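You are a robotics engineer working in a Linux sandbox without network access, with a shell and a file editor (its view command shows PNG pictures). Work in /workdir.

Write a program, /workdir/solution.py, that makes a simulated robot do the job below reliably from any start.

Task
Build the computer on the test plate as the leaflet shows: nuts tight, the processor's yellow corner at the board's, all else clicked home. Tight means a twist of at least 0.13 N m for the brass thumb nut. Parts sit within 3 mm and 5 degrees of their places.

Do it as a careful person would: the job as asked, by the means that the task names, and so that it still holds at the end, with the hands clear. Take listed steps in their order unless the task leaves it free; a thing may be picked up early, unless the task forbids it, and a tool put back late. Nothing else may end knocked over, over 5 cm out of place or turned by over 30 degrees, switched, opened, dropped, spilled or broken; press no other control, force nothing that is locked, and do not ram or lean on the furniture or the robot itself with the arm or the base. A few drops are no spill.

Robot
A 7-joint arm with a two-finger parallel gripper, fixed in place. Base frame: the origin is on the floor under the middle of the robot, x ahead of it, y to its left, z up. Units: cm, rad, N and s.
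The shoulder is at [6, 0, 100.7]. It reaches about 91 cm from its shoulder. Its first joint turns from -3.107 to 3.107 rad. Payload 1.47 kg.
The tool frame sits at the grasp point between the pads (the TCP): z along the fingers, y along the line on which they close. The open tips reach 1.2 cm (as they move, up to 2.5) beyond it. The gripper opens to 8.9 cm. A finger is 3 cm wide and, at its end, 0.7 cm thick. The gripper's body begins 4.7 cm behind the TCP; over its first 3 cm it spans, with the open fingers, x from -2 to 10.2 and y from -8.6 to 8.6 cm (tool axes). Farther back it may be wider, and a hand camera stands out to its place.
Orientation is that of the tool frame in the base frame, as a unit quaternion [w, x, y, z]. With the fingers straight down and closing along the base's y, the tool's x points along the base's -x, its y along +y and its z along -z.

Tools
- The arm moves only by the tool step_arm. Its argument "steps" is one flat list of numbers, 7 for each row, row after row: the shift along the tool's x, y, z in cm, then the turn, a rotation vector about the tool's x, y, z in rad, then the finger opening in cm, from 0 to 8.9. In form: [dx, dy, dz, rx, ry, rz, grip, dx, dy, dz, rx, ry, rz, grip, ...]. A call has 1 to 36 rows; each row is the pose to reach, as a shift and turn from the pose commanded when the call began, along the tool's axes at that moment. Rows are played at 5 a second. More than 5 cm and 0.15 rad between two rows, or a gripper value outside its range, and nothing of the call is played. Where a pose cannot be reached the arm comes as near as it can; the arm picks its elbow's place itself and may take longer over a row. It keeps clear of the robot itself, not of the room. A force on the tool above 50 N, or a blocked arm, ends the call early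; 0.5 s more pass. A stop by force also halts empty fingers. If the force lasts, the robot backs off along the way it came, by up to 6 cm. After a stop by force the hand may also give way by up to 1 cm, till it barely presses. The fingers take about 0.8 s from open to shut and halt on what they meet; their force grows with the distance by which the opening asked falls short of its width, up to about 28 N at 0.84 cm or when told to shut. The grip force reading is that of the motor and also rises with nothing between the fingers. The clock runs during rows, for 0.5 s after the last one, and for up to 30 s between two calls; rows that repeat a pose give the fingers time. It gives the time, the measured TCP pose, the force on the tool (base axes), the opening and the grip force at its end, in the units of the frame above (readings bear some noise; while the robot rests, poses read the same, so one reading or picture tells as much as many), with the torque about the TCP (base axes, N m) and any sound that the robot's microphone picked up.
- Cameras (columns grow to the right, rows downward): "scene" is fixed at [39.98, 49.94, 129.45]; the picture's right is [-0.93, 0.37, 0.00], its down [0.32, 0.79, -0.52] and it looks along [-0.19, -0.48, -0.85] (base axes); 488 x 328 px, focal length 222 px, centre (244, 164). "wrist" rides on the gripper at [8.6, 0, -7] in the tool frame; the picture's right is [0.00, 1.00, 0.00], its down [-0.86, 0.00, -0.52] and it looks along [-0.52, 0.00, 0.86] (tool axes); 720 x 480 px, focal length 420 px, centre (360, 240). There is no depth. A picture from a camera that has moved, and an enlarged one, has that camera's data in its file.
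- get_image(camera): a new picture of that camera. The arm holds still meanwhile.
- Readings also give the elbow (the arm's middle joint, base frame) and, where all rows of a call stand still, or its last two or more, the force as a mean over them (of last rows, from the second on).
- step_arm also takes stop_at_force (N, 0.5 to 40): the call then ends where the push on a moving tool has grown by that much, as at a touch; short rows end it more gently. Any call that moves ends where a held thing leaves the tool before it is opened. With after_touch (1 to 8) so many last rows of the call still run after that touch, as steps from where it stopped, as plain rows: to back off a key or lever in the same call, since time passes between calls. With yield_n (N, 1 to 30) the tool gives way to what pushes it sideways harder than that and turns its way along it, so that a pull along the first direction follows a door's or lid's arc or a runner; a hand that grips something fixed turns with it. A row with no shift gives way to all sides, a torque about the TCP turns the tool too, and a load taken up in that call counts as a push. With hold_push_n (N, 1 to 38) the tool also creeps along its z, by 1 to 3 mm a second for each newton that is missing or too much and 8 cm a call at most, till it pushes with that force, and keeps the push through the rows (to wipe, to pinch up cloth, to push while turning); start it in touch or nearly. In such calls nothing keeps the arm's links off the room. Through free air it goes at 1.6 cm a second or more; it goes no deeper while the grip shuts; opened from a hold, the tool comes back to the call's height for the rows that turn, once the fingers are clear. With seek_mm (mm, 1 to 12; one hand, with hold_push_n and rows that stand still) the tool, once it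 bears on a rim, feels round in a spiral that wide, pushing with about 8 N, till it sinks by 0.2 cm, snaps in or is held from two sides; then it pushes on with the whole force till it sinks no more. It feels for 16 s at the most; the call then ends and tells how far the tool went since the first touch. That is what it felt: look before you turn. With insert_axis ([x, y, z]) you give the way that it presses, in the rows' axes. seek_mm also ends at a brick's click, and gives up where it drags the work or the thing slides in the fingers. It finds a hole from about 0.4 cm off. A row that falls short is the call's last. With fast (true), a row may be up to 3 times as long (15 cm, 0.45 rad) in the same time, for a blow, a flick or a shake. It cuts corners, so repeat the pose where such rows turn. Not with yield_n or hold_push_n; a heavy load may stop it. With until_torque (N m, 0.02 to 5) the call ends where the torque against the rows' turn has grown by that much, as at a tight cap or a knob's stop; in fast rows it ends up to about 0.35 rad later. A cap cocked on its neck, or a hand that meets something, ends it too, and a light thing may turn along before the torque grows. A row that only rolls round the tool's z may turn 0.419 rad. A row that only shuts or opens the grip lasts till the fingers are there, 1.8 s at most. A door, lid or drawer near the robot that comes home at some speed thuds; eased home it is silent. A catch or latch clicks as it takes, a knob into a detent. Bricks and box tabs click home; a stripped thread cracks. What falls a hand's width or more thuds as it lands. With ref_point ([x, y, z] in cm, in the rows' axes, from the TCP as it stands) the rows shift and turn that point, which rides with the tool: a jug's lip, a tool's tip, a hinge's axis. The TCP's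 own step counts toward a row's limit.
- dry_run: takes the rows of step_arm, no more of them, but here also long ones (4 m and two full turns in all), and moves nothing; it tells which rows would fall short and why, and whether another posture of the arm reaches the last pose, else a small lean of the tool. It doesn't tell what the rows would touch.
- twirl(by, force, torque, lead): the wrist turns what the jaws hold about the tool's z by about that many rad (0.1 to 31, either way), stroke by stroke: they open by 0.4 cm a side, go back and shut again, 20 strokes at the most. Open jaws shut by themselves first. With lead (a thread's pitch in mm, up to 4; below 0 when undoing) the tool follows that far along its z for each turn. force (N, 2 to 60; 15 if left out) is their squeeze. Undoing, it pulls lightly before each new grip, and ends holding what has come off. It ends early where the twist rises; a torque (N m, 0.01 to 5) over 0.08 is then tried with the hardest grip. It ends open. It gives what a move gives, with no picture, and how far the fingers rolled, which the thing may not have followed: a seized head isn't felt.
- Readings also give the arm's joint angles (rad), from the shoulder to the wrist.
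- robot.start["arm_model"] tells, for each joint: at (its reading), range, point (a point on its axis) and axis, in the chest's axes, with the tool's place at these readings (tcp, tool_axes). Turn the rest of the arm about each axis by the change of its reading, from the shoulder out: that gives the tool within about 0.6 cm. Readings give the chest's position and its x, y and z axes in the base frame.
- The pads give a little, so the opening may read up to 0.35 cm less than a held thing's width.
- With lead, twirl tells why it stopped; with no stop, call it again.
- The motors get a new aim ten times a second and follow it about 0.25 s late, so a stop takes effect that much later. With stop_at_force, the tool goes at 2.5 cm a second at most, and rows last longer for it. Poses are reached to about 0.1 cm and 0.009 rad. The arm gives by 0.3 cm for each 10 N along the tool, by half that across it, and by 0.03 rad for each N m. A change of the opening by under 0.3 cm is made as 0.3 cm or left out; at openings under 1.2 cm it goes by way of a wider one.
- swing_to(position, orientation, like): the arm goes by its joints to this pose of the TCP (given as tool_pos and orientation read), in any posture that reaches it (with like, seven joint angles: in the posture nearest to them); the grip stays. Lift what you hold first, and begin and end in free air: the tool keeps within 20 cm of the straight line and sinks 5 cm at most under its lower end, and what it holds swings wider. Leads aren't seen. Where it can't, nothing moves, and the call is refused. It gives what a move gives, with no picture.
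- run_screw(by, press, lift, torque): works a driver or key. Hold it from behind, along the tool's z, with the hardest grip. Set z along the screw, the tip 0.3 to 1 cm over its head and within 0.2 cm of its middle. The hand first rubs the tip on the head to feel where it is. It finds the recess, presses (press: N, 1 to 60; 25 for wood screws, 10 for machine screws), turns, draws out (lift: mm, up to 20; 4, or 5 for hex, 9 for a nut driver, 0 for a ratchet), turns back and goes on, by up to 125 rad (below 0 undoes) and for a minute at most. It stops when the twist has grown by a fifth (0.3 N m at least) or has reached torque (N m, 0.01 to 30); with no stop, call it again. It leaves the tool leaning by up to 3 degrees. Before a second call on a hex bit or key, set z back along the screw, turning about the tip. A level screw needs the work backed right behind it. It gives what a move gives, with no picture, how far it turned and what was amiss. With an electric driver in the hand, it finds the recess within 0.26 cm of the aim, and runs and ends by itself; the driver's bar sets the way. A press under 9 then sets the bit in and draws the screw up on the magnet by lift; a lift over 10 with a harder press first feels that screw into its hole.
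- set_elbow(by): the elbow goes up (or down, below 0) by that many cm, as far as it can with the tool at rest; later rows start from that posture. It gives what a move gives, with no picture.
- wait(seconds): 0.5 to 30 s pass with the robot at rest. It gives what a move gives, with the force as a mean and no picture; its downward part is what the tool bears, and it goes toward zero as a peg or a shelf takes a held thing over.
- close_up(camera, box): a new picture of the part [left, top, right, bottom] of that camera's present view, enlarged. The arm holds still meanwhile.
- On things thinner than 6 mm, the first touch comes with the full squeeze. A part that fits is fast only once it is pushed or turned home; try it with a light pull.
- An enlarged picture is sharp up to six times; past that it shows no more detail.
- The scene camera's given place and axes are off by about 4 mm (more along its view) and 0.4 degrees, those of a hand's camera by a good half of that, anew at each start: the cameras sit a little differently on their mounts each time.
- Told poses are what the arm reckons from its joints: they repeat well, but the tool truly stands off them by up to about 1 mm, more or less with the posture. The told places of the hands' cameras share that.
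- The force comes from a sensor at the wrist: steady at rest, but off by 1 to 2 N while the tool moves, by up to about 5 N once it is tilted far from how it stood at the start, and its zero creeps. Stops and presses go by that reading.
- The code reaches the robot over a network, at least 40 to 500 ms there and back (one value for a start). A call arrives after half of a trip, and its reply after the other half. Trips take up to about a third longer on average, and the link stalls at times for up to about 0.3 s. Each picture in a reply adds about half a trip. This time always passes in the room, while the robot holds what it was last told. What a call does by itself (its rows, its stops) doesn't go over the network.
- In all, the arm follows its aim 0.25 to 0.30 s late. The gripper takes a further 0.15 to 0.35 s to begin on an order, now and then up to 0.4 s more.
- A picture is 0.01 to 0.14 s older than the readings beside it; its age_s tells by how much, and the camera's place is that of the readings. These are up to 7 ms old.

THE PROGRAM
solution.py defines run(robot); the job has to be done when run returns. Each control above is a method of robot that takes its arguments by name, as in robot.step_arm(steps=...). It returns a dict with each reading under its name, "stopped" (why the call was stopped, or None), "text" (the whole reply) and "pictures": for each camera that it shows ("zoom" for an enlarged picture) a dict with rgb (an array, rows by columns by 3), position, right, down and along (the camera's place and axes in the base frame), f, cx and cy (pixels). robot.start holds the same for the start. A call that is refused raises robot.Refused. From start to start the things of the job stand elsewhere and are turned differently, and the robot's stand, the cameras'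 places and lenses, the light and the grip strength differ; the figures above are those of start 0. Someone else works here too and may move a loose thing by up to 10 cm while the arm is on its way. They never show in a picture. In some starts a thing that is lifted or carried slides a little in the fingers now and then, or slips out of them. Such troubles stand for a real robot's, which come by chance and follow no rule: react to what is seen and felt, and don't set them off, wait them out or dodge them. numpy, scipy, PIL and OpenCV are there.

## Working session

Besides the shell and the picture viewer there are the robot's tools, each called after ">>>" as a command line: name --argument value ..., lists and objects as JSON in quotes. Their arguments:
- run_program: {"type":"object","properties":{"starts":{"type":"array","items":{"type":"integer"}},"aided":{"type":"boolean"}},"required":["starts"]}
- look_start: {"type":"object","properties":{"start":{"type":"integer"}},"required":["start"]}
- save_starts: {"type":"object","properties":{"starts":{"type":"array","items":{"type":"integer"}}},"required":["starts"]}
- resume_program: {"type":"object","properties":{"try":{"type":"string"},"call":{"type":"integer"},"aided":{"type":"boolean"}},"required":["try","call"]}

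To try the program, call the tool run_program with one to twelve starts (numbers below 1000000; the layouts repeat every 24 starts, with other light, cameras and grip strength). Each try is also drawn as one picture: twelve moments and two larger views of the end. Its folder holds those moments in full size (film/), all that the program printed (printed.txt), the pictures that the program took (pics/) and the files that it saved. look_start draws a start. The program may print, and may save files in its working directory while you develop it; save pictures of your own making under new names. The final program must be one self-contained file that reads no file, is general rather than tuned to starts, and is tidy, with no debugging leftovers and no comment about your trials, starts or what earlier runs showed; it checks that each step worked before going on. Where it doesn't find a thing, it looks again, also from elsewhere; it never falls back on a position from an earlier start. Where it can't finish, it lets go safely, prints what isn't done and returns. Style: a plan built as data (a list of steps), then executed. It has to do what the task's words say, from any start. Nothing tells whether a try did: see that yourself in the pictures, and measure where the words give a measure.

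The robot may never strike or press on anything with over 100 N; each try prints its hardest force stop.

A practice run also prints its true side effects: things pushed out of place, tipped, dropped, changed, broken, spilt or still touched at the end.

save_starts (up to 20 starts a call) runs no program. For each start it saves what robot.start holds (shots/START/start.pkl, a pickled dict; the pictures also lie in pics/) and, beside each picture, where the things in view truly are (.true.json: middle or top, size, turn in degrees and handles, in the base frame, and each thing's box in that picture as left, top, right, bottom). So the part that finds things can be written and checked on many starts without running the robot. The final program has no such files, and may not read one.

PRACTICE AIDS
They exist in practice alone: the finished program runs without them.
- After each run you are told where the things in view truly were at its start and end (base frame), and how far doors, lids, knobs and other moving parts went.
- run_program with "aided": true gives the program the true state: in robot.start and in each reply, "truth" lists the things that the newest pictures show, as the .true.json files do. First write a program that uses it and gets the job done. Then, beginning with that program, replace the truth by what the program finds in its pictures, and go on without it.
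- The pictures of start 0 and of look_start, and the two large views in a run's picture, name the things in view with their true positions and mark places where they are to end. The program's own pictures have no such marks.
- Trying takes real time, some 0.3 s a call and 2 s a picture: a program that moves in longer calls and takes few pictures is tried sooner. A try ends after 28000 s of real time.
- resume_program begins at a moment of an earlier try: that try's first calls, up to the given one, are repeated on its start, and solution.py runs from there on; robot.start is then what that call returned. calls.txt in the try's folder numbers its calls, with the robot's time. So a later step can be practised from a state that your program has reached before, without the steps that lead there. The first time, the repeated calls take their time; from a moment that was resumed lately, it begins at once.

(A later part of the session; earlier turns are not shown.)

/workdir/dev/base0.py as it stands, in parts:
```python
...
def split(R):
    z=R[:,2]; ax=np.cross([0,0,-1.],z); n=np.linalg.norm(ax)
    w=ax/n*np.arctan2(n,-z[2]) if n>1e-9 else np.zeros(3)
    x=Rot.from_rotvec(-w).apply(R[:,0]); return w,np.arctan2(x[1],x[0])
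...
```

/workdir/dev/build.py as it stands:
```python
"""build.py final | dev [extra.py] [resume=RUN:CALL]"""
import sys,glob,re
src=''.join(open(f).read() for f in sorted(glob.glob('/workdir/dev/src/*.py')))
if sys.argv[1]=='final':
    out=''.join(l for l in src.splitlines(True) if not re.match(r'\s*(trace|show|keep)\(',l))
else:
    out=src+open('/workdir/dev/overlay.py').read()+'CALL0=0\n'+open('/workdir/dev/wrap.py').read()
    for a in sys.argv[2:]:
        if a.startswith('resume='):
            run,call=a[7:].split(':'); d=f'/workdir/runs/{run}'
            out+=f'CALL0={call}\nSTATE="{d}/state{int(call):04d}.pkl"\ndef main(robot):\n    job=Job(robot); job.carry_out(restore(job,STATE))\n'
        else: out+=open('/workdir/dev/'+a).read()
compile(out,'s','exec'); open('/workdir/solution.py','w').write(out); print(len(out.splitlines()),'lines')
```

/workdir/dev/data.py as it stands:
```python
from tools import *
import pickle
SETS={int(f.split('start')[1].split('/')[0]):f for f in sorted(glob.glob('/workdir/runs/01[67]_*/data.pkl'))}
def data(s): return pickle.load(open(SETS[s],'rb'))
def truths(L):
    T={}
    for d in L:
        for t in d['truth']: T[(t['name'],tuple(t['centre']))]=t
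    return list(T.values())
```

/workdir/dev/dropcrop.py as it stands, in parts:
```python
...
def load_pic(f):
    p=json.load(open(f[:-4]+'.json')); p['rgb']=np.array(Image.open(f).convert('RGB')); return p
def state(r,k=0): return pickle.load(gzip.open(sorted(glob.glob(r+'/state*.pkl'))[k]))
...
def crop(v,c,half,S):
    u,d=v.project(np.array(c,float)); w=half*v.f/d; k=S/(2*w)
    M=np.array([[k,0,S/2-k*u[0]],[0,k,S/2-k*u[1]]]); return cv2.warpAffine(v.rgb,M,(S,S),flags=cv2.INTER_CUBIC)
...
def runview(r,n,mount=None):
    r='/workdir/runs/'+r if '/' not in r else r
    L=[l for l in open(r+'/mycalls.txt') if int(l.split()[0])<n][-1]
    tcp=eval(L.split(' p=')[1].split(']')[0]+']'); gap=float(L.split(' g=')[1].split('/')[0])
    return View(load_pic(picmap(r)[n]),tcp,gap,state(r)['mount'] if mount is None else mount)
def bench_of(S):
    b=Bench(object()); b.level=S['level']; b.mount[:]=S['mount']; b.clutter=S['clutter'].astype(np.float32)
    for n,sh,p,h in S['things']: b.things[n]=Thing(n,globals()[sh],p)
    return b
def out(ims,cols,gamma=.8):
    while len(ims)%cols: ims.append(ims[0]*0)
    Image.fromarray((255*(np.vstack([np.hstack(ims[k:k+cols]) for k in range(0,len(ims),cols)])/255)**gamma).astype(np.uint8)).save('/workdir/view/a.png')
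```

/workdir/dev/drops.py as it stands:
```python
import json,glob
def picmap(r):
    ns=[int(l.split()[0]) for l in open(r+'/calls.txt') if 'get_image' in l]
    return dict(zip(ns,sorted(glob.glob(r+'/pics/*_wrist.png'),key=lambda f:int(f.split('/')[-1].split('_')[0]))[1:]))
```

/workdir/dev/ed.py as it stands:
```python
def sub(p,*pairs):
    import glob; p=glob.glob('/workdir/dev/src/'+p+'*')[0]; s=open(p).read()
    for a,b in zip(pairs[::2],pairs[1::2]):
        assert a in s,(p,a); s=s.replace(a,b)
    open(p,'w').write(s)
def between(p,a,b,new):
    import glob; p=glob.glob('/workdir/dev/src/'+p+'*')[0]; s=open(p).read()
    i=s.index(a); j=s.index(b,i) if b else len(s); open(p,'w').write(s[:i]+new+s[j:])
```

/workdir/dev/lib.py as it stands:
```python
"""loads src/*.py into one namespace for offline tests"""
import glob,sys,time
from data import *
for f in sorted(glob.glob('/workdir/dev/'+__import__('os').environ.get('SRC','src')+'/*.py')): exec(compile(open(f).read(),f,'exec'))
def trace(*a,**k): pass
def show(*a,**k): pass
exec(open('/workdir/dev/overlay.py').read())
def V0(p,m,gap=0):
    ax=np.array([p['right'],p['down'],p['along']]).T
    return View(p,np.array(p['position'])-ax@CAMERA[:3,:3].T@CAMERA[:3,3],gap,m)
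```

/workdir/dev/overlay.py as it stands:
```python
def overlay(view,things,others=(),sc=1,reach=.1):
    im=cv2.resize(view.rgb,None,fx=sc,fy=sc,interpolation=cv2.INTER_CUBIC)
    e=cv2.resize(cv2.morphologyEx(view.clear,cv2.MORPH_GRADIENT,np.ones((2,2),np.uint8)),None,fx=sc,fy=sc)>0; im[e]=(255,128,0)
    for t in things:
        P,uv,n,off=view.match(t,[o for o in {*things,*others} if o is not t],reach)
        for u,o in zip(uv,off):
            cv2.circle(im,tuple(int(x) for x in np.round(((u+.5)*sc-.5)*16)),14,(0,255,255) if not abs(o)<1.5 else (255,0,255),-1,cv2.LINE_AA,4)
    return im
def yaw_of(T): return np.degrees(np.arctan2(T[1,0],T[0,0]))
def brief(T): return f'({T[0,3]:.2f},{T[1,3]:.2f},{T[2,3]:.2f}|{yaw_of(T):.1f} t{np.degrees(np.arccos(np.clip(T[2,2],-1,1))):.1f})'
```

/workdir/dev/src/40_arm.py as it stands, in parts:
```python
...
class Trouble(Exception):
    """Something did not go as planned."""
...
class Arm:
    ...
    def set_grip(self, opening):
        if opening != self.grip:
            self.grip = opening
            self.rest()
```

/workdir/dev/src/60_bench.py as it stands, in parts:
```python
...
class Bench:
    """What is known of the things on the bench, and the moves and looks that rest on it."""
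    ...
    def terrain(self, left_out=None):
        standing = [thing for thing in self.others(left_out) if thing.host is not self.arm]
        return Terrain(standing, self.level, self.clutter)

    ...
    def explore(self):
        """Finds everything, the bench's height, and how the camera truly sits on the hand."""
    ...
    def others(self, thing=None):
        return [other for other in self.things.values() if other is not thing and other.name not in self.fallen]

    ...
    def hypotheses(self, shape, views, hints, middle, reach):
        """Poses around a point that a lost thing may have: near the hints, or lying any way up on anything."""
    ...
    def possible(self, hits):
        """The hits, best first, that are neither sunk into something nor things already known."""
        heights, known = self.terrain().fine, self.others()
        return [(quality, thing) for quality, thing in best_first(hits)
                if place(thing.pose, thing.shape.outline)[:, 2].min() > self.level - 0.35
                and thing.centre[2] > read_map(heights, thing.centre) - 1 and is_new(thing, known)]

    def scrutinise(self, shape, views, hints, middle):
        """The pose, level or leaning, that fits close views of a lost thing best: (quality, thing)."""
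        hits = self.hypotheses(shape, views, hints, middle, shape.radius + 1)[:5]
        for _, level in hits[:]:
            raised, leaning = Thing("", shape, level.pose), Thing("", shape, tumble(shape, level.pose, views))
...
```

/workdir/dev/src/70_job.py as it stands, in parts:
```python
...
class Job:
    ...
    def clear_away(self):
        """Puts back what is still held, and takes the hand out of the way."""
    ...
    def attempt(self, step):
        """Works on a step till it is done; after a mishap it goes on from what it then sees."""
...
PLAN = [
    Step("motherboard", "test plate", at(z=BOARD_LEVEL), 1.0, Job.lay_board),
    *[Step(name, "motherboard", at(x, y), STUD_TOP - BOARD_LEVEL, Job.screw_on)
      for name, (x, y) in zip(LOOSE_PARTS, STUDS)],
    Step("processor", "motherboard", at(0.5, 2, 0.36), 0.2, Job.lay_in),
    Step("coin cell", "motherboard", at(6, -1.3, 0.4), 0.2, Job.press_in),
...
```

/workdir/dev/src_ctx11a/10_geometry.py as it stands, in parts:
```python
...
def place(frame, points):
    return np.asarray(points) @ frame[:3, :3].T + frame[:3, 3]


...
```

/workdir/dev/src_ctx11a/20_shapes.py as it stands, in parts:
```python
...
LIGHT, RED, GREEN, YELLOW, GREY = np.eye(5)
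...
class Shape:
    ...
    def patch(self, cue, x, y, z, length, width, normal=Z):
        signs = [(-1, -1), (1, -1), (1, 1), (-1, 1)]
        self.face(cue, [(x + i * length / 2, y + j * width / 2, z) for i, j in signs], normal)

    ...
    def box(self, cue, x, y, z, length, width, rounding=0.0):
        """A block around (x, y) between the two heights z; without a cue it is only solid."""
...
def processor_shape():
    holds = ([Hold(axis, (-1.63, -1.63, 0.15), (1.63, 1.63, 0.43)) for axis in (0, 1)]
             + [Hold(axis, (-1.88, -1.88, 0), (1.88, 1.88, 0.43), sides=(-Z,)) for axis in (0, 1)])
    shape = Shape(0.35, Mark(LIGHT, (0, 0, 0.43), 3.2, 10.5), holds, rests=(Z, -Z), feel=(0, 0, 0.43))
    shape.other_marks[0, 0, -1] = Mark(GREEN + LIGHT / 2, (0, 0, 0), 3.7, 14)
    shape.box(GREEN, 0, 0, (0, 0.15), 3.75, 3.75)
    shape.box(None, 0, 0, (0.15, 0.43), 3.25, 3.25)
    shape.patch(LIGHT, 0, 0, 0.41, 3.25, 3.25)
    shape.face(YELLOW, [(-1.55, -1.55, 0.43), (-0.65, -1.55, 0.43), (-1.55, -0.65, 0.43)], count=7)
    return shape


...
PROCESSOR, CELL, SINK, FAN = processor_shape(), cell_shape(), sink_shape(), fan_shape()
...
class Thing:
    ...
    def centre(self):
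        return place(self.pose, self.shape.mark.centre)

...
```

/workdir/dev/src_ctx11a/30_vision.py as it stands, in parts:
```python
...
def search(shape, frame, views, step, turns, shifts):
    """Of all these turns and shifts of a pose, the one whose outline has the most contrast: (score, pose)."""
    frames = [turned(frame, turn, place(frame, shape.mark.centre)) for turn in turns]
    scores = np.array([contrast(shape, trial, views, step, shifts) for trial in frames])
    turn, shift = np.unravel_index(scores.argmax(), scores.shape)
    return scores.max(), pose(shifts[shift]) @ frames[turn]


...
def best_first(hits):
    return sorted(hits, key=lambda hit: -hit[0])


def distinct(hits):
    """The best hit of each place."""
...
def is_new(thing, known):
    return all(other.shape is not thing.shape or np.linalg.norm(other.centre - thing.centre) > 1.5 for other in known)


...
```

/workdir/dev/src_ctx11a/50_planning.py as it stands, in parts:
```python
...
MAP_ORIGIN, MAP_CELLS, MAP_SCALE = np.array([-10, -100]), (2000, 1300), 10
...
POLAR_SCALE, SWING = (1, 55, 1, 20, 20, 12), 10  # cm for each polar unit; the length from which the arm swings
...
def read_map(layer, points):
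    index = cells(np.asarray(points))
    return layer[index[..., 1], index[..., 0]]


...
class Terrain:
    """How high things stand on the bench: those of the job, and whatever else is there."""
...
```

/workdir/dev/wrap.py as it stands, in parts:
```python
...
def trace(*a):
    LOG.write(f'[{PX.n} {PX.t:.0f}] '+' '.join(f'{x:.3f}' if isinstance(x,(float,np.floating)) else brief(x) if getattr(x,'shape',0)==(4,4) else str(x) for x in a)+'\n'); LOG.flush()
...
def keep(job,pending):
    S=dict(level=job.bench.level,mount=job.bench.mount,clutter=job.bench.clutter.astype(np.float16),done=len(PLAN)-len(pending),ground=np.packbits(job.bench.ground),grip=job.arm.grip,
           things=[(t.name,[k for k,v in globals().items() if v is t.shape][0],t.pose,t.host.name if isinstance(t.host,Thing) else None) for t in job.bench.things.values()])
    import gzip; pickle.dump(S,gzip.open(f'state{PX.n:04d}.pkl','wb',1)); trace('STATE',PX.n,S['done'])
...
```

View /workdir/view/a.png

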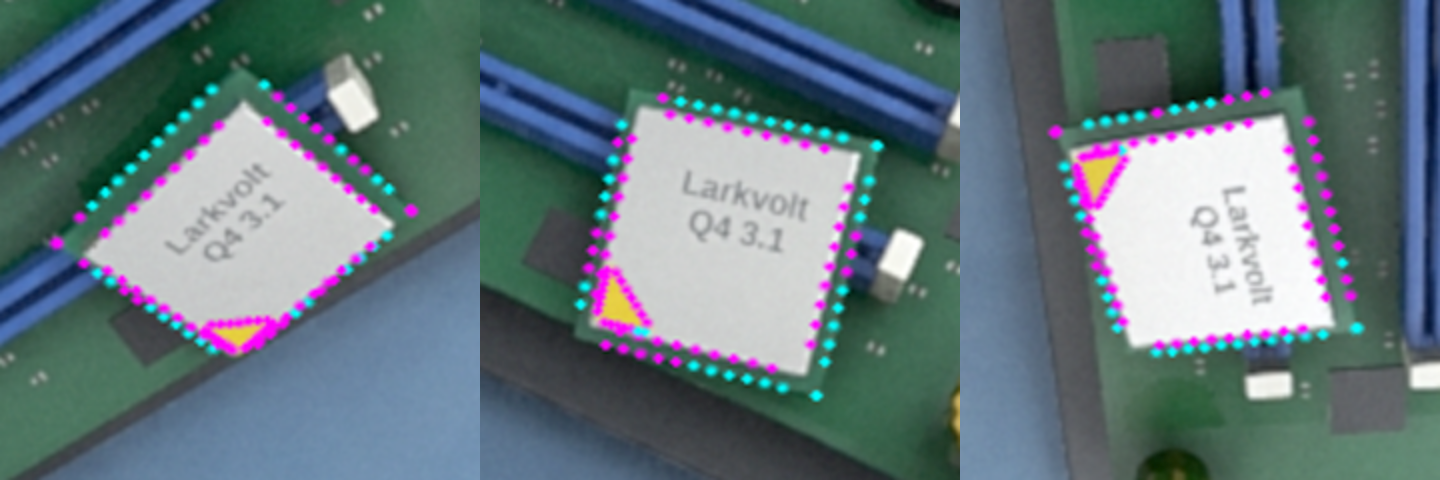

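```bash
cd /workdir/dev; grep -l "FOUND processor.*t180.*tilt=180" /workdir/runs/*/log.txt; f=$(grep -l "FOUND processor.*t180.*tilt=180" /workdir/runs/*/log.txt | head -1); grep "FOUND processor" $f | cut -c1-120; n=$(grep "FOUND processor.*t180" $f | head -1 | sed 's/^\[\([0-9]*\).*/\1/'); cat > t_c2.py <<EOF
from dropcrop import *
r='$(dirname $f)'; pm=picmap(r); print(sorted(pm)[-5:],len(pm))
import re
l=[l for l in open(r+'/log.txt') if 'FOUND processor' in l and 't180' in l][0]; n=int(l[1:].split()[0]); c=eval(re.search(r'\(([-\d.,]*)\|',l).group(1))
fs=sorted(glob.glob(r+'/pics/*_wrist.png')); ns=[int(l.split()[0]) for l in open(r+'/calls.txt') if 'get_image' in l]
pm=dict(zip(ns[::-1],fs[::-1]))
V=[V0(load_pic(pm[k]),np.eye(4)) for k in sorted(pm) if k<=n][-4:-1]
out([crop(v,c,3.2,400) for v in V],3)
EOF
python3 t_c2.py
```

```text
/workdir/runs/039_start15/log.txt
/workdir/runs/040_start15/log.txt
[476 969]    see FOUND processor (37.81,38.82,74.45|-107.6 t180.0)  true-est=[-0.01 -0.02 -0.03] yaw=72.0 tilt=180
[155, 159, 162, 172, 174] 30
```

View /workdir/view/a.png

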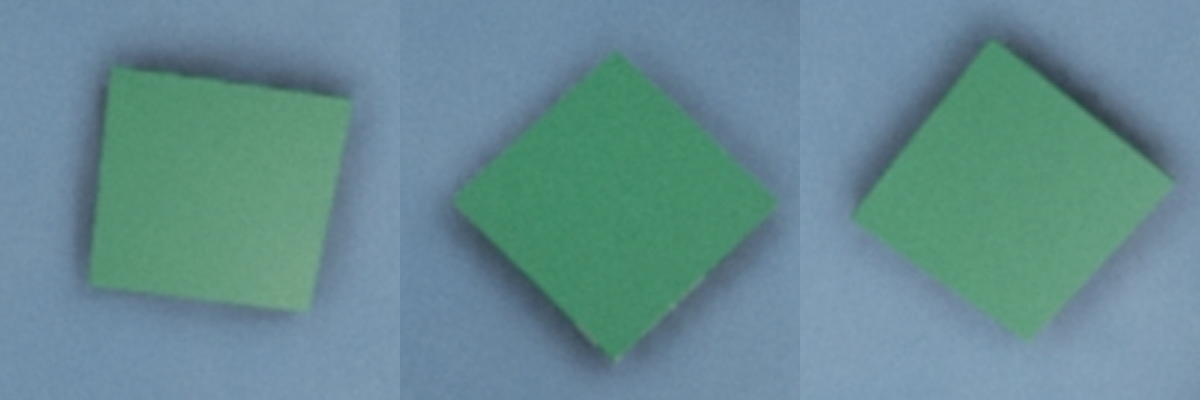

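```bash
cd /workdir/dev; cat > /tmp/e1.py <<'EOF'
import sys; sys.path.insert(0,'/workdir/dev')
from ed import *
sub('20','''    shape.box(GREEN, 0, 0, (0, 0.15), 3.75, 3.75)
''','''    shape.box(None, 0, 0, (0, 0.15), 3.75, 3.75)
    shape.patch(GREEN + LIGHT, 0, 0, 0, 3.75, 3.75, normal=-Z)
''')
sub('60','''        heights, known = self.terrain().fine, self.others()
        return [(quality, thing) for quality, thing in best_first(hits)
                if place(thing.pose, thing.shape.outline)[:, 2].min() > self.level - 0.35
                and thing.centre[2] > read_map(heights, thing.centre) - 1 and is_new(thing, known)]
''','''        heights, known = self.terrain().fine, self.others()

        def exposed(thing):
            points = place(thing.pose, thing.shape.outline)
            ground = np.median(read_map(heights, (points + thing.centre) / 2))
            return points[:, 2].min() > self.level - 0.35 and points[:, 2].max() > ground and thing.centre[2] > ground - 1

        return [(quality, thing) for quality, thing in best_first(hits) if exposed(thing) and is_new(thing, known)]
''')
EOF
python3 /tmp/e1.py; cat > t_c1.py <<'EOF'
from dropcrop import *
import lib
r='/workdir/runs/054_start120'; S=state(r,-1); b=bench_of(S); b.ground=np.unpackbits(S['ground']).reshape(MAP_CELLS)>0
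part=b.things['processor']; b.fallen[part.name]=[part.pose]
ns=sorted(picmap(r))
def brief(T): return f'({T[0,3]:.1f},{T[1,3]:.1f},{T[2,3]:.1f}|{yaw_of(T):.0f} t{np.degrees(np.arccos(np.clip(T[2,2],-1,1))):.0f})'
lib.brief=brief
for end,c in ((564,(60.4,24.2,77)),(576,(62.4,28.9,76.6)),(589,(56.8,23,76.6)),(711,(56.7,19.1,76))):
    V=[runview(r,n) for n in ns if n<=end][-3:]; c=np.array(c)
    if end==564: print([(round(q,2),brief(t.pose)) for q,t in distinct(b.hypotheses(PROCESSOR,V,[],c,24))[:4]])
    else: print([(round(q,2),brief(t.pose)) for q,t in b.scrutinise(PROCESSOR,V,[],c)])
EOF
python3 t_c1.py; grep -h "held processor\|SEATED processor" /workdir/runs/054*/log.txt | cut -c1-140
```

```text
[(np.float64(0.81), '(56.7,23.2,76.3|-78 t0)'), (np.float64(0.43), '(80.7,14.7,74.0|-10 t0)'), (np.float64(0.38), '(72.2,36.0,76.7|-1 t180)'), (np.float64(0.38), '(57.1,36.1,76.7|-88 t180)')]
[(np.float64(0.45), '(62.4,29.0,76.3|178 t172)')]
[(np.float64(0.91), '(56.8,23.0,76.8|-80 t15)')]
[(np.float64(0.88), '(56.8,23.1,76.7|-80 t15)')]
[526 1065] held processor 1.460 [-0.01  0.01 -0.01] [ 1.79 -1.43 -2.03] 3.280 [1.41 1.46]
[528 1066] held processor 1.457 [-0.01  0.01 -0.  ] [ 3.2  -4.66 -3.61] 3.280 [1.41 1.46]
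[536 1077] SEATED processor 0.853 [-0.06 -0.    0.  ] [ 0.  0. -0.] 0
[506 1316] held processor 1.420 [-0.01 -0.01 -0.03] [ -0.81 -10.14   0.73] 3.280 [1.37 1.42]
[508 1318] held processor 1.418 [-0.02 -0.01 -0.02] [ -1.91 -20.19   1.34] 3.280 [1.37 1.42]
[516 1332] SEATED processor 0.912 [ 0.02 -0.02  0.  ] [-0.  0. -0.] 0
[515 987] held processor 1.412 [-0.    0.02  0.02] [ 1.37 -8.45 -1.28] 3.280 [1.37 1.41]
[517 989] held processor 1.392 [0.01 0.02 0.01] [  2.13 -10.03  -2.07] 3.280 [1.36 1.39]
[525 999] SEATED processor 0.840 [-0.05  0.03 -0.  ] [-0.    0.   -0.01] 0
[567 1350] held processor 1.833 [-0.01  0.01 -0.03] [ 0.68  3.61 -0.6 ] 3.280 [1.79 1.83]
[569 1353] held processor 1.831 [-0.    0.01 -0.05] [ 1.46  6.9  -1.53] 3.280 [1.79 1.83]
[577 1366] SEATED processor 0.808 [-0.06  0.02 -0.  ] [0.   0.   0.01] 0
[436 876] held processor 1.399 [-0.02  0.01  0.03] [ -0.31 -10.64   0.52] 3.280 [1.35 1.4 ]
[438 878] held processor 1.390 [-0.02  0.01  0.04] [ -0.01 -13.97   0.07] 3.280 [1.35 1.39]
[446 887] SEATED processor 0.832 [-0.06  0.03  0.  ] [-0.   -0.    0.01] 0
[519 1100] held processor 1.396 [-0.01  0.01  0.01] [ 0.98 -4.55 -1.02] 3.280 [1.35 1.4 ]
[521 1102] held processor 1.396 [-0.    0.02 -0.  ] [ 1.51 -5.42 -1.59] 3.280 [1.35 1.4 ]
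[529 1112] SEATED processor 0.816 [-0.06  0.04 -0.  ] [-0. -0. -0.] 0
[422 1026] held processor 1.400 [-0.01  0.01  0.01] [ 0.31 -8.49 -0.19] 3.280 [1.36 1.4 ]
[424 1029] held processor 1.391 [-0.01  0.01  0.02] [  0.79 -11.09  -0.71] 3.280 [1.35 1.39]
[432 1042] SEATED processor 0.908 [-0.08  0.03 -0.  ] [-0.    0.   -0.01] 0
```

```bash
cd /workdir/dev; cat > x_drop.py <<'EOF'
ARMED=[0]; RNG=[None]
_route=Terrain.route
def route(s,start,goal,points,least,swung,laden):
    way=_route(s,start,goal,points,least,swung,laden)
    if laden and ARMED[0]==1:
        rows=np.vstack(way); d=np.cumsum([0,*np.linalg.norm(np.diff(rows,axis=0)*POLAR_SCALE,axis=1)])
        k=int(np.searchsorted(d,RNG[0].uniform(.03,.97)*d[-1])); rows[k:]=rows[k]
        way=np.split(rows,np.cumsum([len(w) for w in way])[:2]); ARMED[0]=2
    return way
Terrain.route=route
_travel=Bench.travel
def travel(s,tool,grip=None):
    try: _travel(s,tool,grip)
    except Trouble:
        if ARMED[0]!=2: raise
    if ARMED[0]==2:
        ARMED[0]=0; s.arm.set_grip(min(8.9,s.arm.gap+1.2)); s.arm.set_grip(0); raise Trouble('DROPPED')
Bench.travel=travel
def main(robot):
    RNG[0]=np.random.default_rng(int(robot.start['pictures']['wrist']['rgb'].sum())%100000+SEED)
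    job=Job(robot); job.bench.explore(); bad=[]
    for i,step in enumerate(PLAN):
        if any(k in step.part for k in SKIP) or step.part=='fan' and 'heat sink' in bad: continue
        keep(job,PLAN[i:]); ARMED[0]=int(any(k in step.part for k in DROP))
        try: job.attempt(step)
        except Trouble as t:
            bad.append(step.part); trace('GAVE UP',step.part,t); job.clear_away(); job.bench.fallen.pop(step.part,0)
            if step.part=='motherboard': break
    print('failed:',bad)
SEED=0; SKIP=('second nut','third nut','fourth nut'); DROP=('nut','proc','cell','sink','fan','module','dongle','card')
EOF
python3 build.py dev x_drop.py
```

```text
1999 lines
```

>>> run_program --starts '[126,127,128,129,130,131,133,134]' --aided true

```text
start 126: the program ran to its end; ended at 2422 s after 1419 calls; force stops 1, the hardest at 50 N; side effects: none; picture: runs/055_start126/film.png
truly, at the start (base frame, cm): test plate middle [67.0, -0.7, 75.5], turned -133.0 degrees; motherboard middle [87.3, 21.7, 78.1], turned -143.0 degrees; processor middle [43.0, -24.6, 76.0], turned -135.0 degrees; brass thumb nut middle [66.3, 18.7, 75.0], turned 28.0 degrees; brass thumb nut middle [57.6, 19.1, 75.0], turned 109.0 degrees; brass thumb nut middle [41.3, 1.3, 75.0], turned 158.0 degrees; brass thumb nut middle [51.8, 7.9, 75.0], turned -104.0 degrees; coin cell middle [47.2, -28.9, 76.0], turned -135.0 degrees; heat sink middle [41.7, -9.0, 75.5], turned -158.0 degrees; processor fan middle [32.0, -12.9, 74.7], turned -136.0 degrees; red memory module middle [50.3, -16.4, 76.4], turned -135.0 degrees; red memory module middle [53.1, -19.3, 76.4], turned -135.0 degrees; yellow power module middle [63.9, -44.4, 74.6], turned 32.0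 degrees; purple licence dongle middle [51.2, -33.0, 76.9], turned -135.0 degrees; blue graphics card middle [58.7, -24.9, 77.7], turned 135.0 degrees; parts holder middle [52.4, -23.1, 75.3], turned -135.0 degrees
truly, at the end (base frame, cm): test plate middle [67.0, -0.7, 75.5], turned -133.0 degrees; motherboard middle [67.1, -0.7, 77.6], turned -133.0 degrees; brass thumb nut middle [66.8, -13.5, 77.2], turned -149.0 degrees; brass thumb nut middle [57.6, 19.1, 75.0], turned 109.0 degrees; brass thumb nut middle [41.3, 1.3, 75.0], turned 158.0 degrees; heat sink middle [68.2, -2.4, 78.5], turned -133.0 degrees; processor fan middle [68.2, -2.4, 80.4], turned 137.0 degrees; red memory module middle [62.1, 3.9, 78.0], turned -133.0 degrees; red memory module middle [63.8, 2.4, 78.0], turned -133.0 degrees; yellow power module middle [61.9, -8.4, 78.2], turned 47.0 degrees; blue graphics card middle [72.6, 3.4, 79.3], turned -133.0 degrees; board rest middle [87.3, 21.7, 75.2], turned -143.0 degrees; leaflet middle [89.0, -22.0, 87.3], turned -134.0 degrees; parts holder middle [52.3, -23.1, 75.3], turned -135.0 degrees
truly, parts that move: spares box left front ear turns from 90 (shut) to 0 (open) degrees: -0 at the start, -0 to -0 on the way, -0 at the end; spares box inner wall turns from 90 (shut) to 0 (open) degrees: 0 at the start, 0 to 0 on the way, -0 at the end; spares box wall top turns from 90 (shut) to 0 (open) degrees: -0 at the start, -0 to -0 on the way, -0 at the end; spares box right front ear turns from 90 (shut) to 0 (open) degrees: -0 at the start, -0 to -0 on the way, -0 at the end; spares box front wall turns from 90 (shut) to 0 (open) degrees: -0 at the start, -0 to -0 on the way, 0 at the end
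failed: ['coin cell', 'second memory module', 'dongle']
end 2421.5

start 127: the program ran to its end; ended at 2155 s after 1130 calls; force stops 0; side effects: none; picture: runs/055_start127/film.png
truly, at the start (base frame, cm): test plate middle [61.6, 32.5, 75.5], turned -90.0 degrees; motherboard middle [58.4, 63.5, 78.1], turned -89.0 degrees; processor middle [63.6, -4.0, 76.0], turned -85.0 degrees; brass thumb nut middle [47.1, 44.6, 75.0], turned 159.0 degrees; brass thumb nut middle [42.1, 41.5, 75.0], turned 91.0 degrees; brass thumb nut middle [47.6, 23.9, 75.0], turned 29.0 degrees; brass thumb nut middle [44.1, 32.8, 75.0], turned -33.0 degrees; coin cell middle [69.6, -3.6, 76.0], turned -85.0 degrees; heat sink middle [45.5, 15.8, 75.5], turned -83.0 degrees; processor fan middle [47.1, -3.8, 74.7], turned -152.0 degrees; red memory module middle [62.1, 6.9, 76.4], turned -85.0 degrees; red memory module middle [66.1, 7.2, 76.4], turned -85.0 degrees; yellow power module middle [79.6, 27.7, 74.6], turned -23.0 degrees; purple licence dongle middle [75.3, -3.1, 76.9], turned -85.0 degrees; blue graphics card middle [74.0, 7.8, 77.7], turned -175.0 degrees
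truly, at the end (base frame, cm): test plate middle [61.6, 32.5, 75.5], turned -90.0 degrees; motherboard middle [61.5, 32.5, 77.6], turned -90.0 degrees; brass thumb nut middle [70.1, 22.9, 77.2], turned -58.0 degrees; brass thumb nut middle [42.1, 41.5, 75.0], turned 91.0 degrees; brass thumb nut middle [47.6, 23.9, 75.0], turned 29.0 degrees; brass thumb nut middle [44.1, 32.8, 75.0], turned -33.0 degrees; coin cell middle [60.2, 26.5, 76.8], turned -77.0 degrees; heat sink middle [63.5, 32.0, 78.5], turned 90.0 degrees; processor fan middle [63.5, 32.0, 80.4], turned 180.0 degrees; red memory module middle [54.7, 32.5, 78.0], turned -90.0 degrees; red memory module middle [57.2, 32.5, 78.0], turned -90.0 degrees; yellow power module middle [63.0, 23.3, 78.2], turned 91.0 degrees; purple licence dongle middle [66.4, 23.9, 77.6], turned 93.0 degrees; blue graphics card middle [63.2, 38.2, 77.8], turned -122.0 degrees; board rest middle [58.4, 63.5, 75.2], turned -89.0 degrees; leaflet middle [94.3, 23.3, 87.3], turned -90.0 degrees
truly, parts that move: spares box right front ear turns from 90 (shut) to 0 (open) degrees: -0 at the start, -0 to -0 on the way, -0 at the end
failed: ['dongle', 'graphics card']
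end 2154.6

start 128: the program ran to its end; ended at 2521 s after 1483 calls; force stops 0; side effects: none; picture: runs/055_start128/film.png
truly, at the start (base frame, cm): test plate middle [67.5, 25.9, 75.5], turned 2.0 degrees; motherboard middle [62.8, 52.1, 78.1], turned -96.0 degrees; processor middle [60.0, -6.0, 76.0], turned -95.0 degrees; brass thumb nut middle [52.3, 31.5, 75.0], turned -86.0 degrees; brass thumb nut middle [50.9, 24.3, 75.0], turned -157.0 degrees; brass thumb nut middle [42.8, 16.1, 75.0], turned -117.0 degrees; coin cell middle [66.0, -6.5, 76.0], turned -95.0 degrees; heat sink middle [48.5, -3.0, 75.5], turned -49.0 degrees; processor fan middle [52.1, -16.1, 74.7], turned 71.0 degrees; red memory module middle [60.2, 5.0, 76.4], turned -95.0 degrees; red memory module middle [64.2, 4.7, 76.4], turned -95.0 degrees; yellow power module middle [50.5, 12.9, 74.6], turned -151.0 degrees; purple licence dongle middle [71.7, -7.0, 76.9], turned -95.0 degrees; blue graphics card middle [72.2, 4.0, 77.7], turned 175.0 degrees; parts holder middle [66.1, 1.3, 75.3], turned -95.0 degrees; relay middle [47.1, -24.9, 75.1], turned -87.0 degrees
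truly, at the end (base frame, cm): test plate middle [67.5, 25.9, 75.5], turned 2.0 degrees; motherboard middle [67.6, 25.9, 77.6], turned 2.0 degrees; processor middle [43.4, 29.3, 74.2], turned -126.0 degrees; brass thumb nut middle [52.3, 31.5, 75.0], turned -86.0 degrees; brass thumb nut middle [50.8, 24.3, 75.0], turned -157.0 degrees; brass thumb nut middle [42.8, 16.1, 75.0], turned -117.0 degrees; coin cell middle [73.9, 28.5, 76.4], turned 121.0 degrees; heat sink middle [68.0, 27.9, 78.5], turned 3.0 degrees; processor fan middle [68.0, 27.9, 80.4], turned 92.0 degrees; red memory module middle [60.2, 5.0, 76.4], turned -95.0 degrees; red memory module middle [62.0, 8.5, 76.3], turned -87.0 degrees; yellow power module middle [76.7, 27.7, 78.2], turned -178.0 degrees; purple licence dongle middle [70.0, -15.0, 74.4], turned 159.0 degrees; blue graphics card middle [54.4, 22.6, 74.8], turned 1.0 degrees; parts holder middle [66.1, 1.3, 75.3], turned -95.0 degrees; board rest middle [62.8, 52.1, 75.2], turned -96.0 degrees
truly, parts that move: spares box right front ear turns from 90 (shut) to 0 (open) degrees: -0 at the start, -0 to -0 on the way, -0 at the end; spares box inner wall turns from 90 (shut) to 0 (open) degrees: 0 at the start, 0 to 0 on the way, 0 at the end
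failed: ['first nut', 'processor', 'coin cell', 'second memory module', 'first memory module', 'dongle', 'graphics card']
end 2520.9

start 129: the program ran to its end; ended at 2419 s after 1289 calls; force stops 0; side effects: mb nut3 on the floor; picture: runs/055_start129/film.png
truly, at the start (base frame, cm): test plate middle [63.5, 32.6, 75.5], turned -82.0 degrees; motherboard middle [64.8, 61.9, 78.1], turned -88.0 degrees; processor middle [58.0, -3.3, 76.0], turned -89.0 degrees; brass thumb nut middle [48.6, 54.5, 75.0], turned -87.0 degrees; brass thumb nut middle [45.0, 39.2, 75.0], turned 46.0 degrees; brass thumb nut middle [43.4, 35.0, 75.0], turned -167.0 degrees; brass thumb nut middle [45.1, 25.2, 75.0], turned -102.0 degrees; coin cell middle [64.0, -3.2, 76.0], turned -89.0 degrees; heat sink middle [47.5, 11.4, 75.5], turned 82.0 degrees; processor fan middle [45.8, -3.9, 74.7], turned 121.0 degrees; red memory module middle [57.1, 7.7, 76.4], turned -89.0 degrees; red memory module middle [61.1, 7.7, 76.4], turned -89.0 degrees; yellow power module middle [82.9, 5.8, 74.6], turned -18.0 degrees; purple licence dongle middle [69.7, -3.1, 76.9], turned -89.0 degrees; blue graphics card middle [69.1, 7.9, 77.7], turned -179.0 degrees; parts holder middle [63.3, 4.6, 75.3], turned -89.0 degrees
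truly, at the end (base frame, cm): test plate middle [63.5, 32.6, 75.5], turned -82.0 degrees; motherboard middle [63.5, 32.7, 77.6], turned -82.0 degrees; processor middle [50.7, 23.9, 74.2], turned -80.0 degrees; brass thumb nut middle [48.6, 54.5, 75.0], turned -87.0 degrees; brass thumb nut middle [45.0, 39.2, 75.0], turned 46.0 degrees; brass thumb nut middle [43.4, 35.0, 75.0], turned -167.0 degrees; coin cell middle [63.1, 26.5, 76.8], turned -72.0 degrees; heat sink middle [65.5, 32.5, 78.5], turned -82.0 degrees; processor fan middle [65.5, 32.5, 80.4], turned -172.0 degrees; red memory module middle [52.3, 21.0, 74.7], turned -91.0 degrees; red memory module middle [58.6, 31.4, 77.1], turned -82.0 degrees; yellow power module middle [66.3, 23.8, 78.2], turned -82.0 degrees; purple licence dongle middle [69.2, 27.2, 78.7], turned -82.0 degrees; blue graphics card middle [63.7, 39.5, 79.3], turned -82.0 degrees; board rest middle [64.8, 61.9, 75.2], turned -88.0 degrees; leaflet middle [94.0, 38.2, 87.3], turned -90.0 degrees
truly, parts that move: spares box right front ear turns from 90 (shut) to 0 (open) degrees: -0 at the start, -0 to -0 on the way, -0 at the end
failed: ['first nut', 'processor', 'second memory module', 'first memory module']
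end 2418.9

start 130: the program ran to its end; ended at 3595 s after 1601 calls; force stops 0; side effects: none; picture: runs/055_start130/film.png
truly, at the start (base frame, cm): test plate middle [51.3, 30.0, 75.5], turned -89.0 degrees; motherboard middle [56.0, 57.6, 78.1], turned -94.0 degrees; processor middle [53.8, -3.9, 76.0], turned -95.0 degrees; brass thumb nut middle [36.3, 35.9, 75.0], turned -144.0 degrees; brass thumb nut middle [35.5, 20.1, 75.0], turned -39.0 degrees; brass thumb nut middle [46.9, 11.2, 75.0], turned 87.0 degrees; coin cell middle [59.7, -4.4, 76.0], turned -95.0 degrees; heat sink middle [36.5, 8.9, 75.5], turned 70.0 degrees; processor fan middle [35.6, -7.7, 74.7], turned -21.0 degrees; red memory module middle [54.0, 7.2, 76.4], turned -95.0 degrees; red memory module middle [58.0, 6.8, 76.4], turned -95.0 degrees; yellow power module middle [45.2, -1.4, 74.6], turned 29.0 degrees; purple licence dongle middle [65.4, -4.9, 76.9], turned -95.0 degrees; blue graphics card middle [66.0, 6.1, 77.7], turned 175.0 degrees; parts holder middle [59.9, 3.4, 75.3], turned -95.0 degrees; fuse pack middle [43.8, -19.7, 74.9], turned -94.0 degrees
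truly, at the end (base frame, cm): test plate middle [51.3, 30.0, 75.5], turned -89.0 degrees; motherboard middle [51.3, 30.0, 77.6], turned -89.0 degrees; brass thumb nut middle [60.1, 20.7, 77.2], turned 75.0 degrees; brass thumb nut middle [33.5, 32.0, 75.0], turned -98.0 degrees; brass thumb nut middle [35.5, 20.1, 75.0], turned -39.0 degrees; brass thumb nut middle [46.9, 11.2, 75.0], turned 87.0 degrees; coin cell middle [50.1, 24.0, 76.8], turned -86.0 degrees; heat sink middle [53.3, 29.5, 78.5], turned 91.0 degrees; processor fan middle [53.3, 29.5, 80.4], turned 91.0 degrees; red memory module middle [52.5, 18.8, 77.2], turned -92.0 degrees; red memory module middle [40.2, 22.0, 74.8], turned -89.0 degrees; yellow power module middle [38.1, 48.2, 75.8], turned 60.0 degrees; purple licence dongle middle [56.2, 23.9, 78.7], turned -89.0 degrees; blue graphics card middle [51.3, 34.1, 78.9], turned -94.0 degrees; board rest middle [56.0, 57.6, 75.2], turned -94.0 degrees; parts holder middle [59.9, 3.4, 75.3], turned -95.0 degrees
truly, parts that move: spares box right front ear turns from 90 (shut) to 0 (open) degrees: -0 at the start, -0 to -0 on the way, -0 at the end; spares box inner wall turns from 90 (shut) to 0 (open) degrees: 0 at the start, 0 to 0 on the way, 0 at the end; spares box wall top turns from 90 (shut) to 0 (open) degrees: -0 at the start, -0 to -0 on the way, -0 at the end; spares box front wall turns from 90 (shut) to 0 (open) degrees: -0 at the start, -0 to -0 on the way, -0 at the end; spares box right side turns from 90 (shut) to 0 (open) degrees: 0 at the start, 0 to 0 on the way, 0 at the end; spares box left front ear turns from 90 (shut) to 0 (open) degrees: -0 at the start, -0 to -0 on the way, -0 at the end
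failed: ['second memory module', 'first memory module', 'power module', 'graphics card']
end 3594.9

start 131: the program ran to its end; ended at 2306 s after 1249 calls; force stops 0; side effects: none; picture: runs/055_start131/film.png
truly, at the start (base frame, cm): test plate middle [49.9, 36.4, 75.5], turned -85.0 degrees; motherboard middle [44.6, 66.2, 78.1], turned -92.0 degrees; processor middle [46.1, 3.2, 76.0], turned -90.0 degrees; brass thumb nut middle [32.0, 54.7, 75.0], turned 161.0 degrees; brass thumb nut middle [31.6, 42.3, 75.0], turned -164.0 degrees; brass thumb nut middle [35.5, 36.1, 75.0], turned 139.0 degrees; brass thumb nut middle [29.0, 29.2, 75.0], turned 154.0 degrees; coin cell middle [52.1, 3.2, 76.0], turned -90.0 degrees; heat sink middle [31.7, 20.2, 75.5], turned -175.0 degrees; processor fan middle [36.5, 11.7, 74.7], turned 114.0 degrees; red memory module middle [45.4, 14.2, 76.4], turned -90.0 degrees; red memory module middle [49.4, 14.2, 76.4], turned -90.0 degrees; yellow power module middle [73.6, 3.2, 74.6], turned 43.0 degrees; purple licence dongle middle [57.8, 3.2, 76.9], turned -90.0 degrees; blue graphics card middle [57.4, 14.2, 77.7], turned 180.0 degrees; parts holder middle [51.6, 11.0, 75.3], turned -90.0 degrees
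truly, at the end (base frame, cm): test plate middle [50.2, 36.4, 75.5], turned -85.0 degrees; motherboard middle [50.2, 36.5, 77.6], turned -85.0 degrees; brass thumb nut middle [32.0, 54.7, 75.0], turned 161.0 degrees; brass thumb nut middle [31.6, 42.3, 75.0], turned -164.0 degrees; brass thumb nut middle [29.0, 29.2, 75.0], turned 154.0 degrees; coin cell middle [33.6, 3.3, 75.0], turned -55.0 degrees; heat sink middle [52.2, 36.2, 78.5], turned -85.0 degrees; processor fan middle [52.2, 36.2, 80.4], turned 95.0 degrees; red memory module middle [47.2, 18.9, 75.4], turned -97.0 degrees; red memory module middle [48.4, 36.1, 78.6], turned -89.0 degrees; yellow power module middle [52.4, 27.5, 78.2], turned 95.0 degrees; blue graphics card middle [51.9, 48.9, 76.3], turned 89.0 degrees; board rest middle [44.6, 66.2, 75.2], turned -92.0 degrees; leaflet middle [78.3, 39.3, 87.3], turned -86.0 degrees
truly, parts that move: spares box right front ear turns from 90 (shut) to 0 (open) degrees: -0 at the start, -0 to -0 on the way, -0 at the end; spares box right side turns from 90 (shut) to 0 (open) degrees: 0 at the start, 0 to 0 on the way, 0 at the end
failed: ['coin cell', 'second memory module', 'first memory module', 'graphics card']
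end 2306.1

start 133: the program ran to its end; ended at 1277 s after 815 calls; force stops 0; side effects: none; picture: runs/055_start133/film.png
truly, at the start (base frame, cm): test plate middle [54.7, 43.8, 75.5], turned 177.0 degrees; motherboard middle [56.2, 71.2, 78.1], turned -105.0 degrees; processor middle [50.1, 10.7, 76.0], turned -87.0 degrees; brass thumb nut middle [35.2, 53.3, 75.0], turned -163.0 degrees; brass thumb nut middle [36.7, 59.2, 75.0], turned 61.0 degrees; brass thumb nut middle [32.7, 40.2, 75.0], turned -120.0 degrees; brass thumb nut middle [37.6, 37.3, 75.0], turned 80.0 degrees; heat sink middle [39.7, 25.2, 75.5], turned -124.0 degrees; processor fan middle [37.3, 10.6, 74.7], turned -31.0 degrees; red memory module middle [48.7, 21.7, 76.4], turned -87.0 degrees; red memory module middle [52.7, 21.9, 76.4], turned -87.0 degrees; yellow power module middle [73.3, 10.7, 74.6], turned -68.0 degrees; purple licence dongle middle [61.7, 11.4, 76.9], turned -87.0 degrees; blue graphics card middle [60.7, 22.4, 77.7], turned -177.0 degrees
truly, at the end (base frame, cm): test plate middle [54.7, 43.8, 75.5], turned 177.0 degrees; motherboard middle [55.4, 43.8, 78.6], turned 178.0 degrees; processor middle [50.1, 10.7, 76.0], turned -87.0 degrees; brass thumb nut middle [35.2, 53.3, 75.0], turned -163.0 degrees; brass thumb nut middle [36.7, 59.2, 75.0], turned 61.0 degrees; brass thumb nut middle [32.7, 40.2, 75.0], turned -120.0 degrees; brass thumb nut middle [37.6, 37.3, 75.0], turned 80.0 degrees; heat sink middle [39.7, 25.2, 75.5], turned -124.0 degrees; processor fan middle [37.3, 10.6, 74.7], turned -31.0 degrees; red memory module middle [48.7, 21.7, 76.4], turned -87.0 degrees; red memory module middle [52.7, 21.9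, 76.4], turned -87.0 degrees; yellow power module middle [73.3, 10.7, 74.6], turned -68.0 degrees; purple licence dongle middle [61.7, 11.4, 76.9], turned -87.0 degrees; blue graphics card middle [60.7, 22.4, 77.7], turned -177.0 degrees; leaflet middle [83.5, 38.4, 87.3], turned -87.0 degrees; parts holder middle [55.1, 18.8, 75.3], turned -87.0 degrees
truly, parts that move: spares box right side turns from 90 (shut) to 0 (open) degrees: 0 at the start, 0 to 0 on the way, 0 at the end; spares box right front ear turns from 90 (shut) to 0 (open) degrees: -0 at the start, -0 to -0 on the way, -0 at the end
failed: ['motherboard']
end 1276.5

start 134: the program ran to its end; ended at 2419 s after 1329 calls; force stops 0; side effects: none; picture: runs/055_start134/film.png
truly, at the start (base frame, cm): test plate middle [58.0, 26.2, 75.5], turned -88.0 degrees; motherboard middle [57.2, 55.7, 78.1], turned -114.0 degrees; processor middle [58.3, -8.3, 76.0], turned -95.0 degrees; brass thumb nut middle [38.5, 45.3, 75.0], turned -51.0 degrees; brass thumb nut middle [39.3, 34.6, 75.0], turned 56.0 degrees; brass thumb nut middle [44.1, 19.8, 75.0], turned 137.0 degrees; brass thumb nut middle [38.3, 19.1, 75.0], turned -81.0 degrees; heat sink middle [41.9, 7.1, 75.5], turned -36.0 degrees; processor fan middle [42.6, -3.3, 74.7], turned -143.0 degrees; red memory module middle [58.5, 2.7, 76.4], turned -95.0 degrees; red memory module middle [62.5, 2.4, 76.4], turned -95.0 degrees; yellow power module middle [50.6, -8.0, 74.6], turned 92.0 degrees; purple licence dongle middle [69.9, -9.3, 76.9], turned -95.0 degrees; blue graphics card middle [70.4, 1.7, 77.7], turned 175.0 degrees
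truly, at the end (base frame, cm): test plate middle [58.0, 26.2, 75.5], turned -88.0 degrees; motherboard middle [58.1, 26.3, 77.6], turned -89.0 degrees; brass thumb nut middle [66.8, 16.9, 77.2], turned 94.0 degrees; brass thumb nut middle [44.1, 19.8, 75.0], turned 137.0 degrees; brass thumb nut middle [38.3, 19.1, 75.0], turned -81.0 degrees; heat sink middle [60.1, 25.8, 78.5], turned -89.0 degrees; processor fan middle [60.1, 25.8, 80.4], turned -179.0 degrees; red memory module middle [51.5, 27.0, 77.3], turned -148.0 degrees; red memory module middle [46.3, 18.7, 74.6], turned -88.0 degrees; yellow power module middle [59.9, 17.1, 78.3], turned 92.0 degrees; purple licence dongle middle [63.1, 20.2, 78.7], turned -89.0 degrees; blue graphics card middle [58.8, 25.8, 81.6], turned -22.0 degrees; leaflet middle [86.7, 40.0, 87.3], turned -87.0 degrees; parts holder middle [64.3, -1.0, 75.3], turned -95.0 degrees; board rest middle [57.2, 55.7, 75.2], turned -114.0 degrees
truly, parts that move: spares box right front ear turns from 90 (shut) to 0 (open) degrees: -0 at the start, -0 to -0 on the way, -0 at the end; spares box inner wall turns from 90 (shut) to 0 (open) degrees: 0 at the start, 0 to 0 on the way, 0 at the end
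failed: ['second memory module', 'first memory module', 'graphics card']
end 2419.1
```

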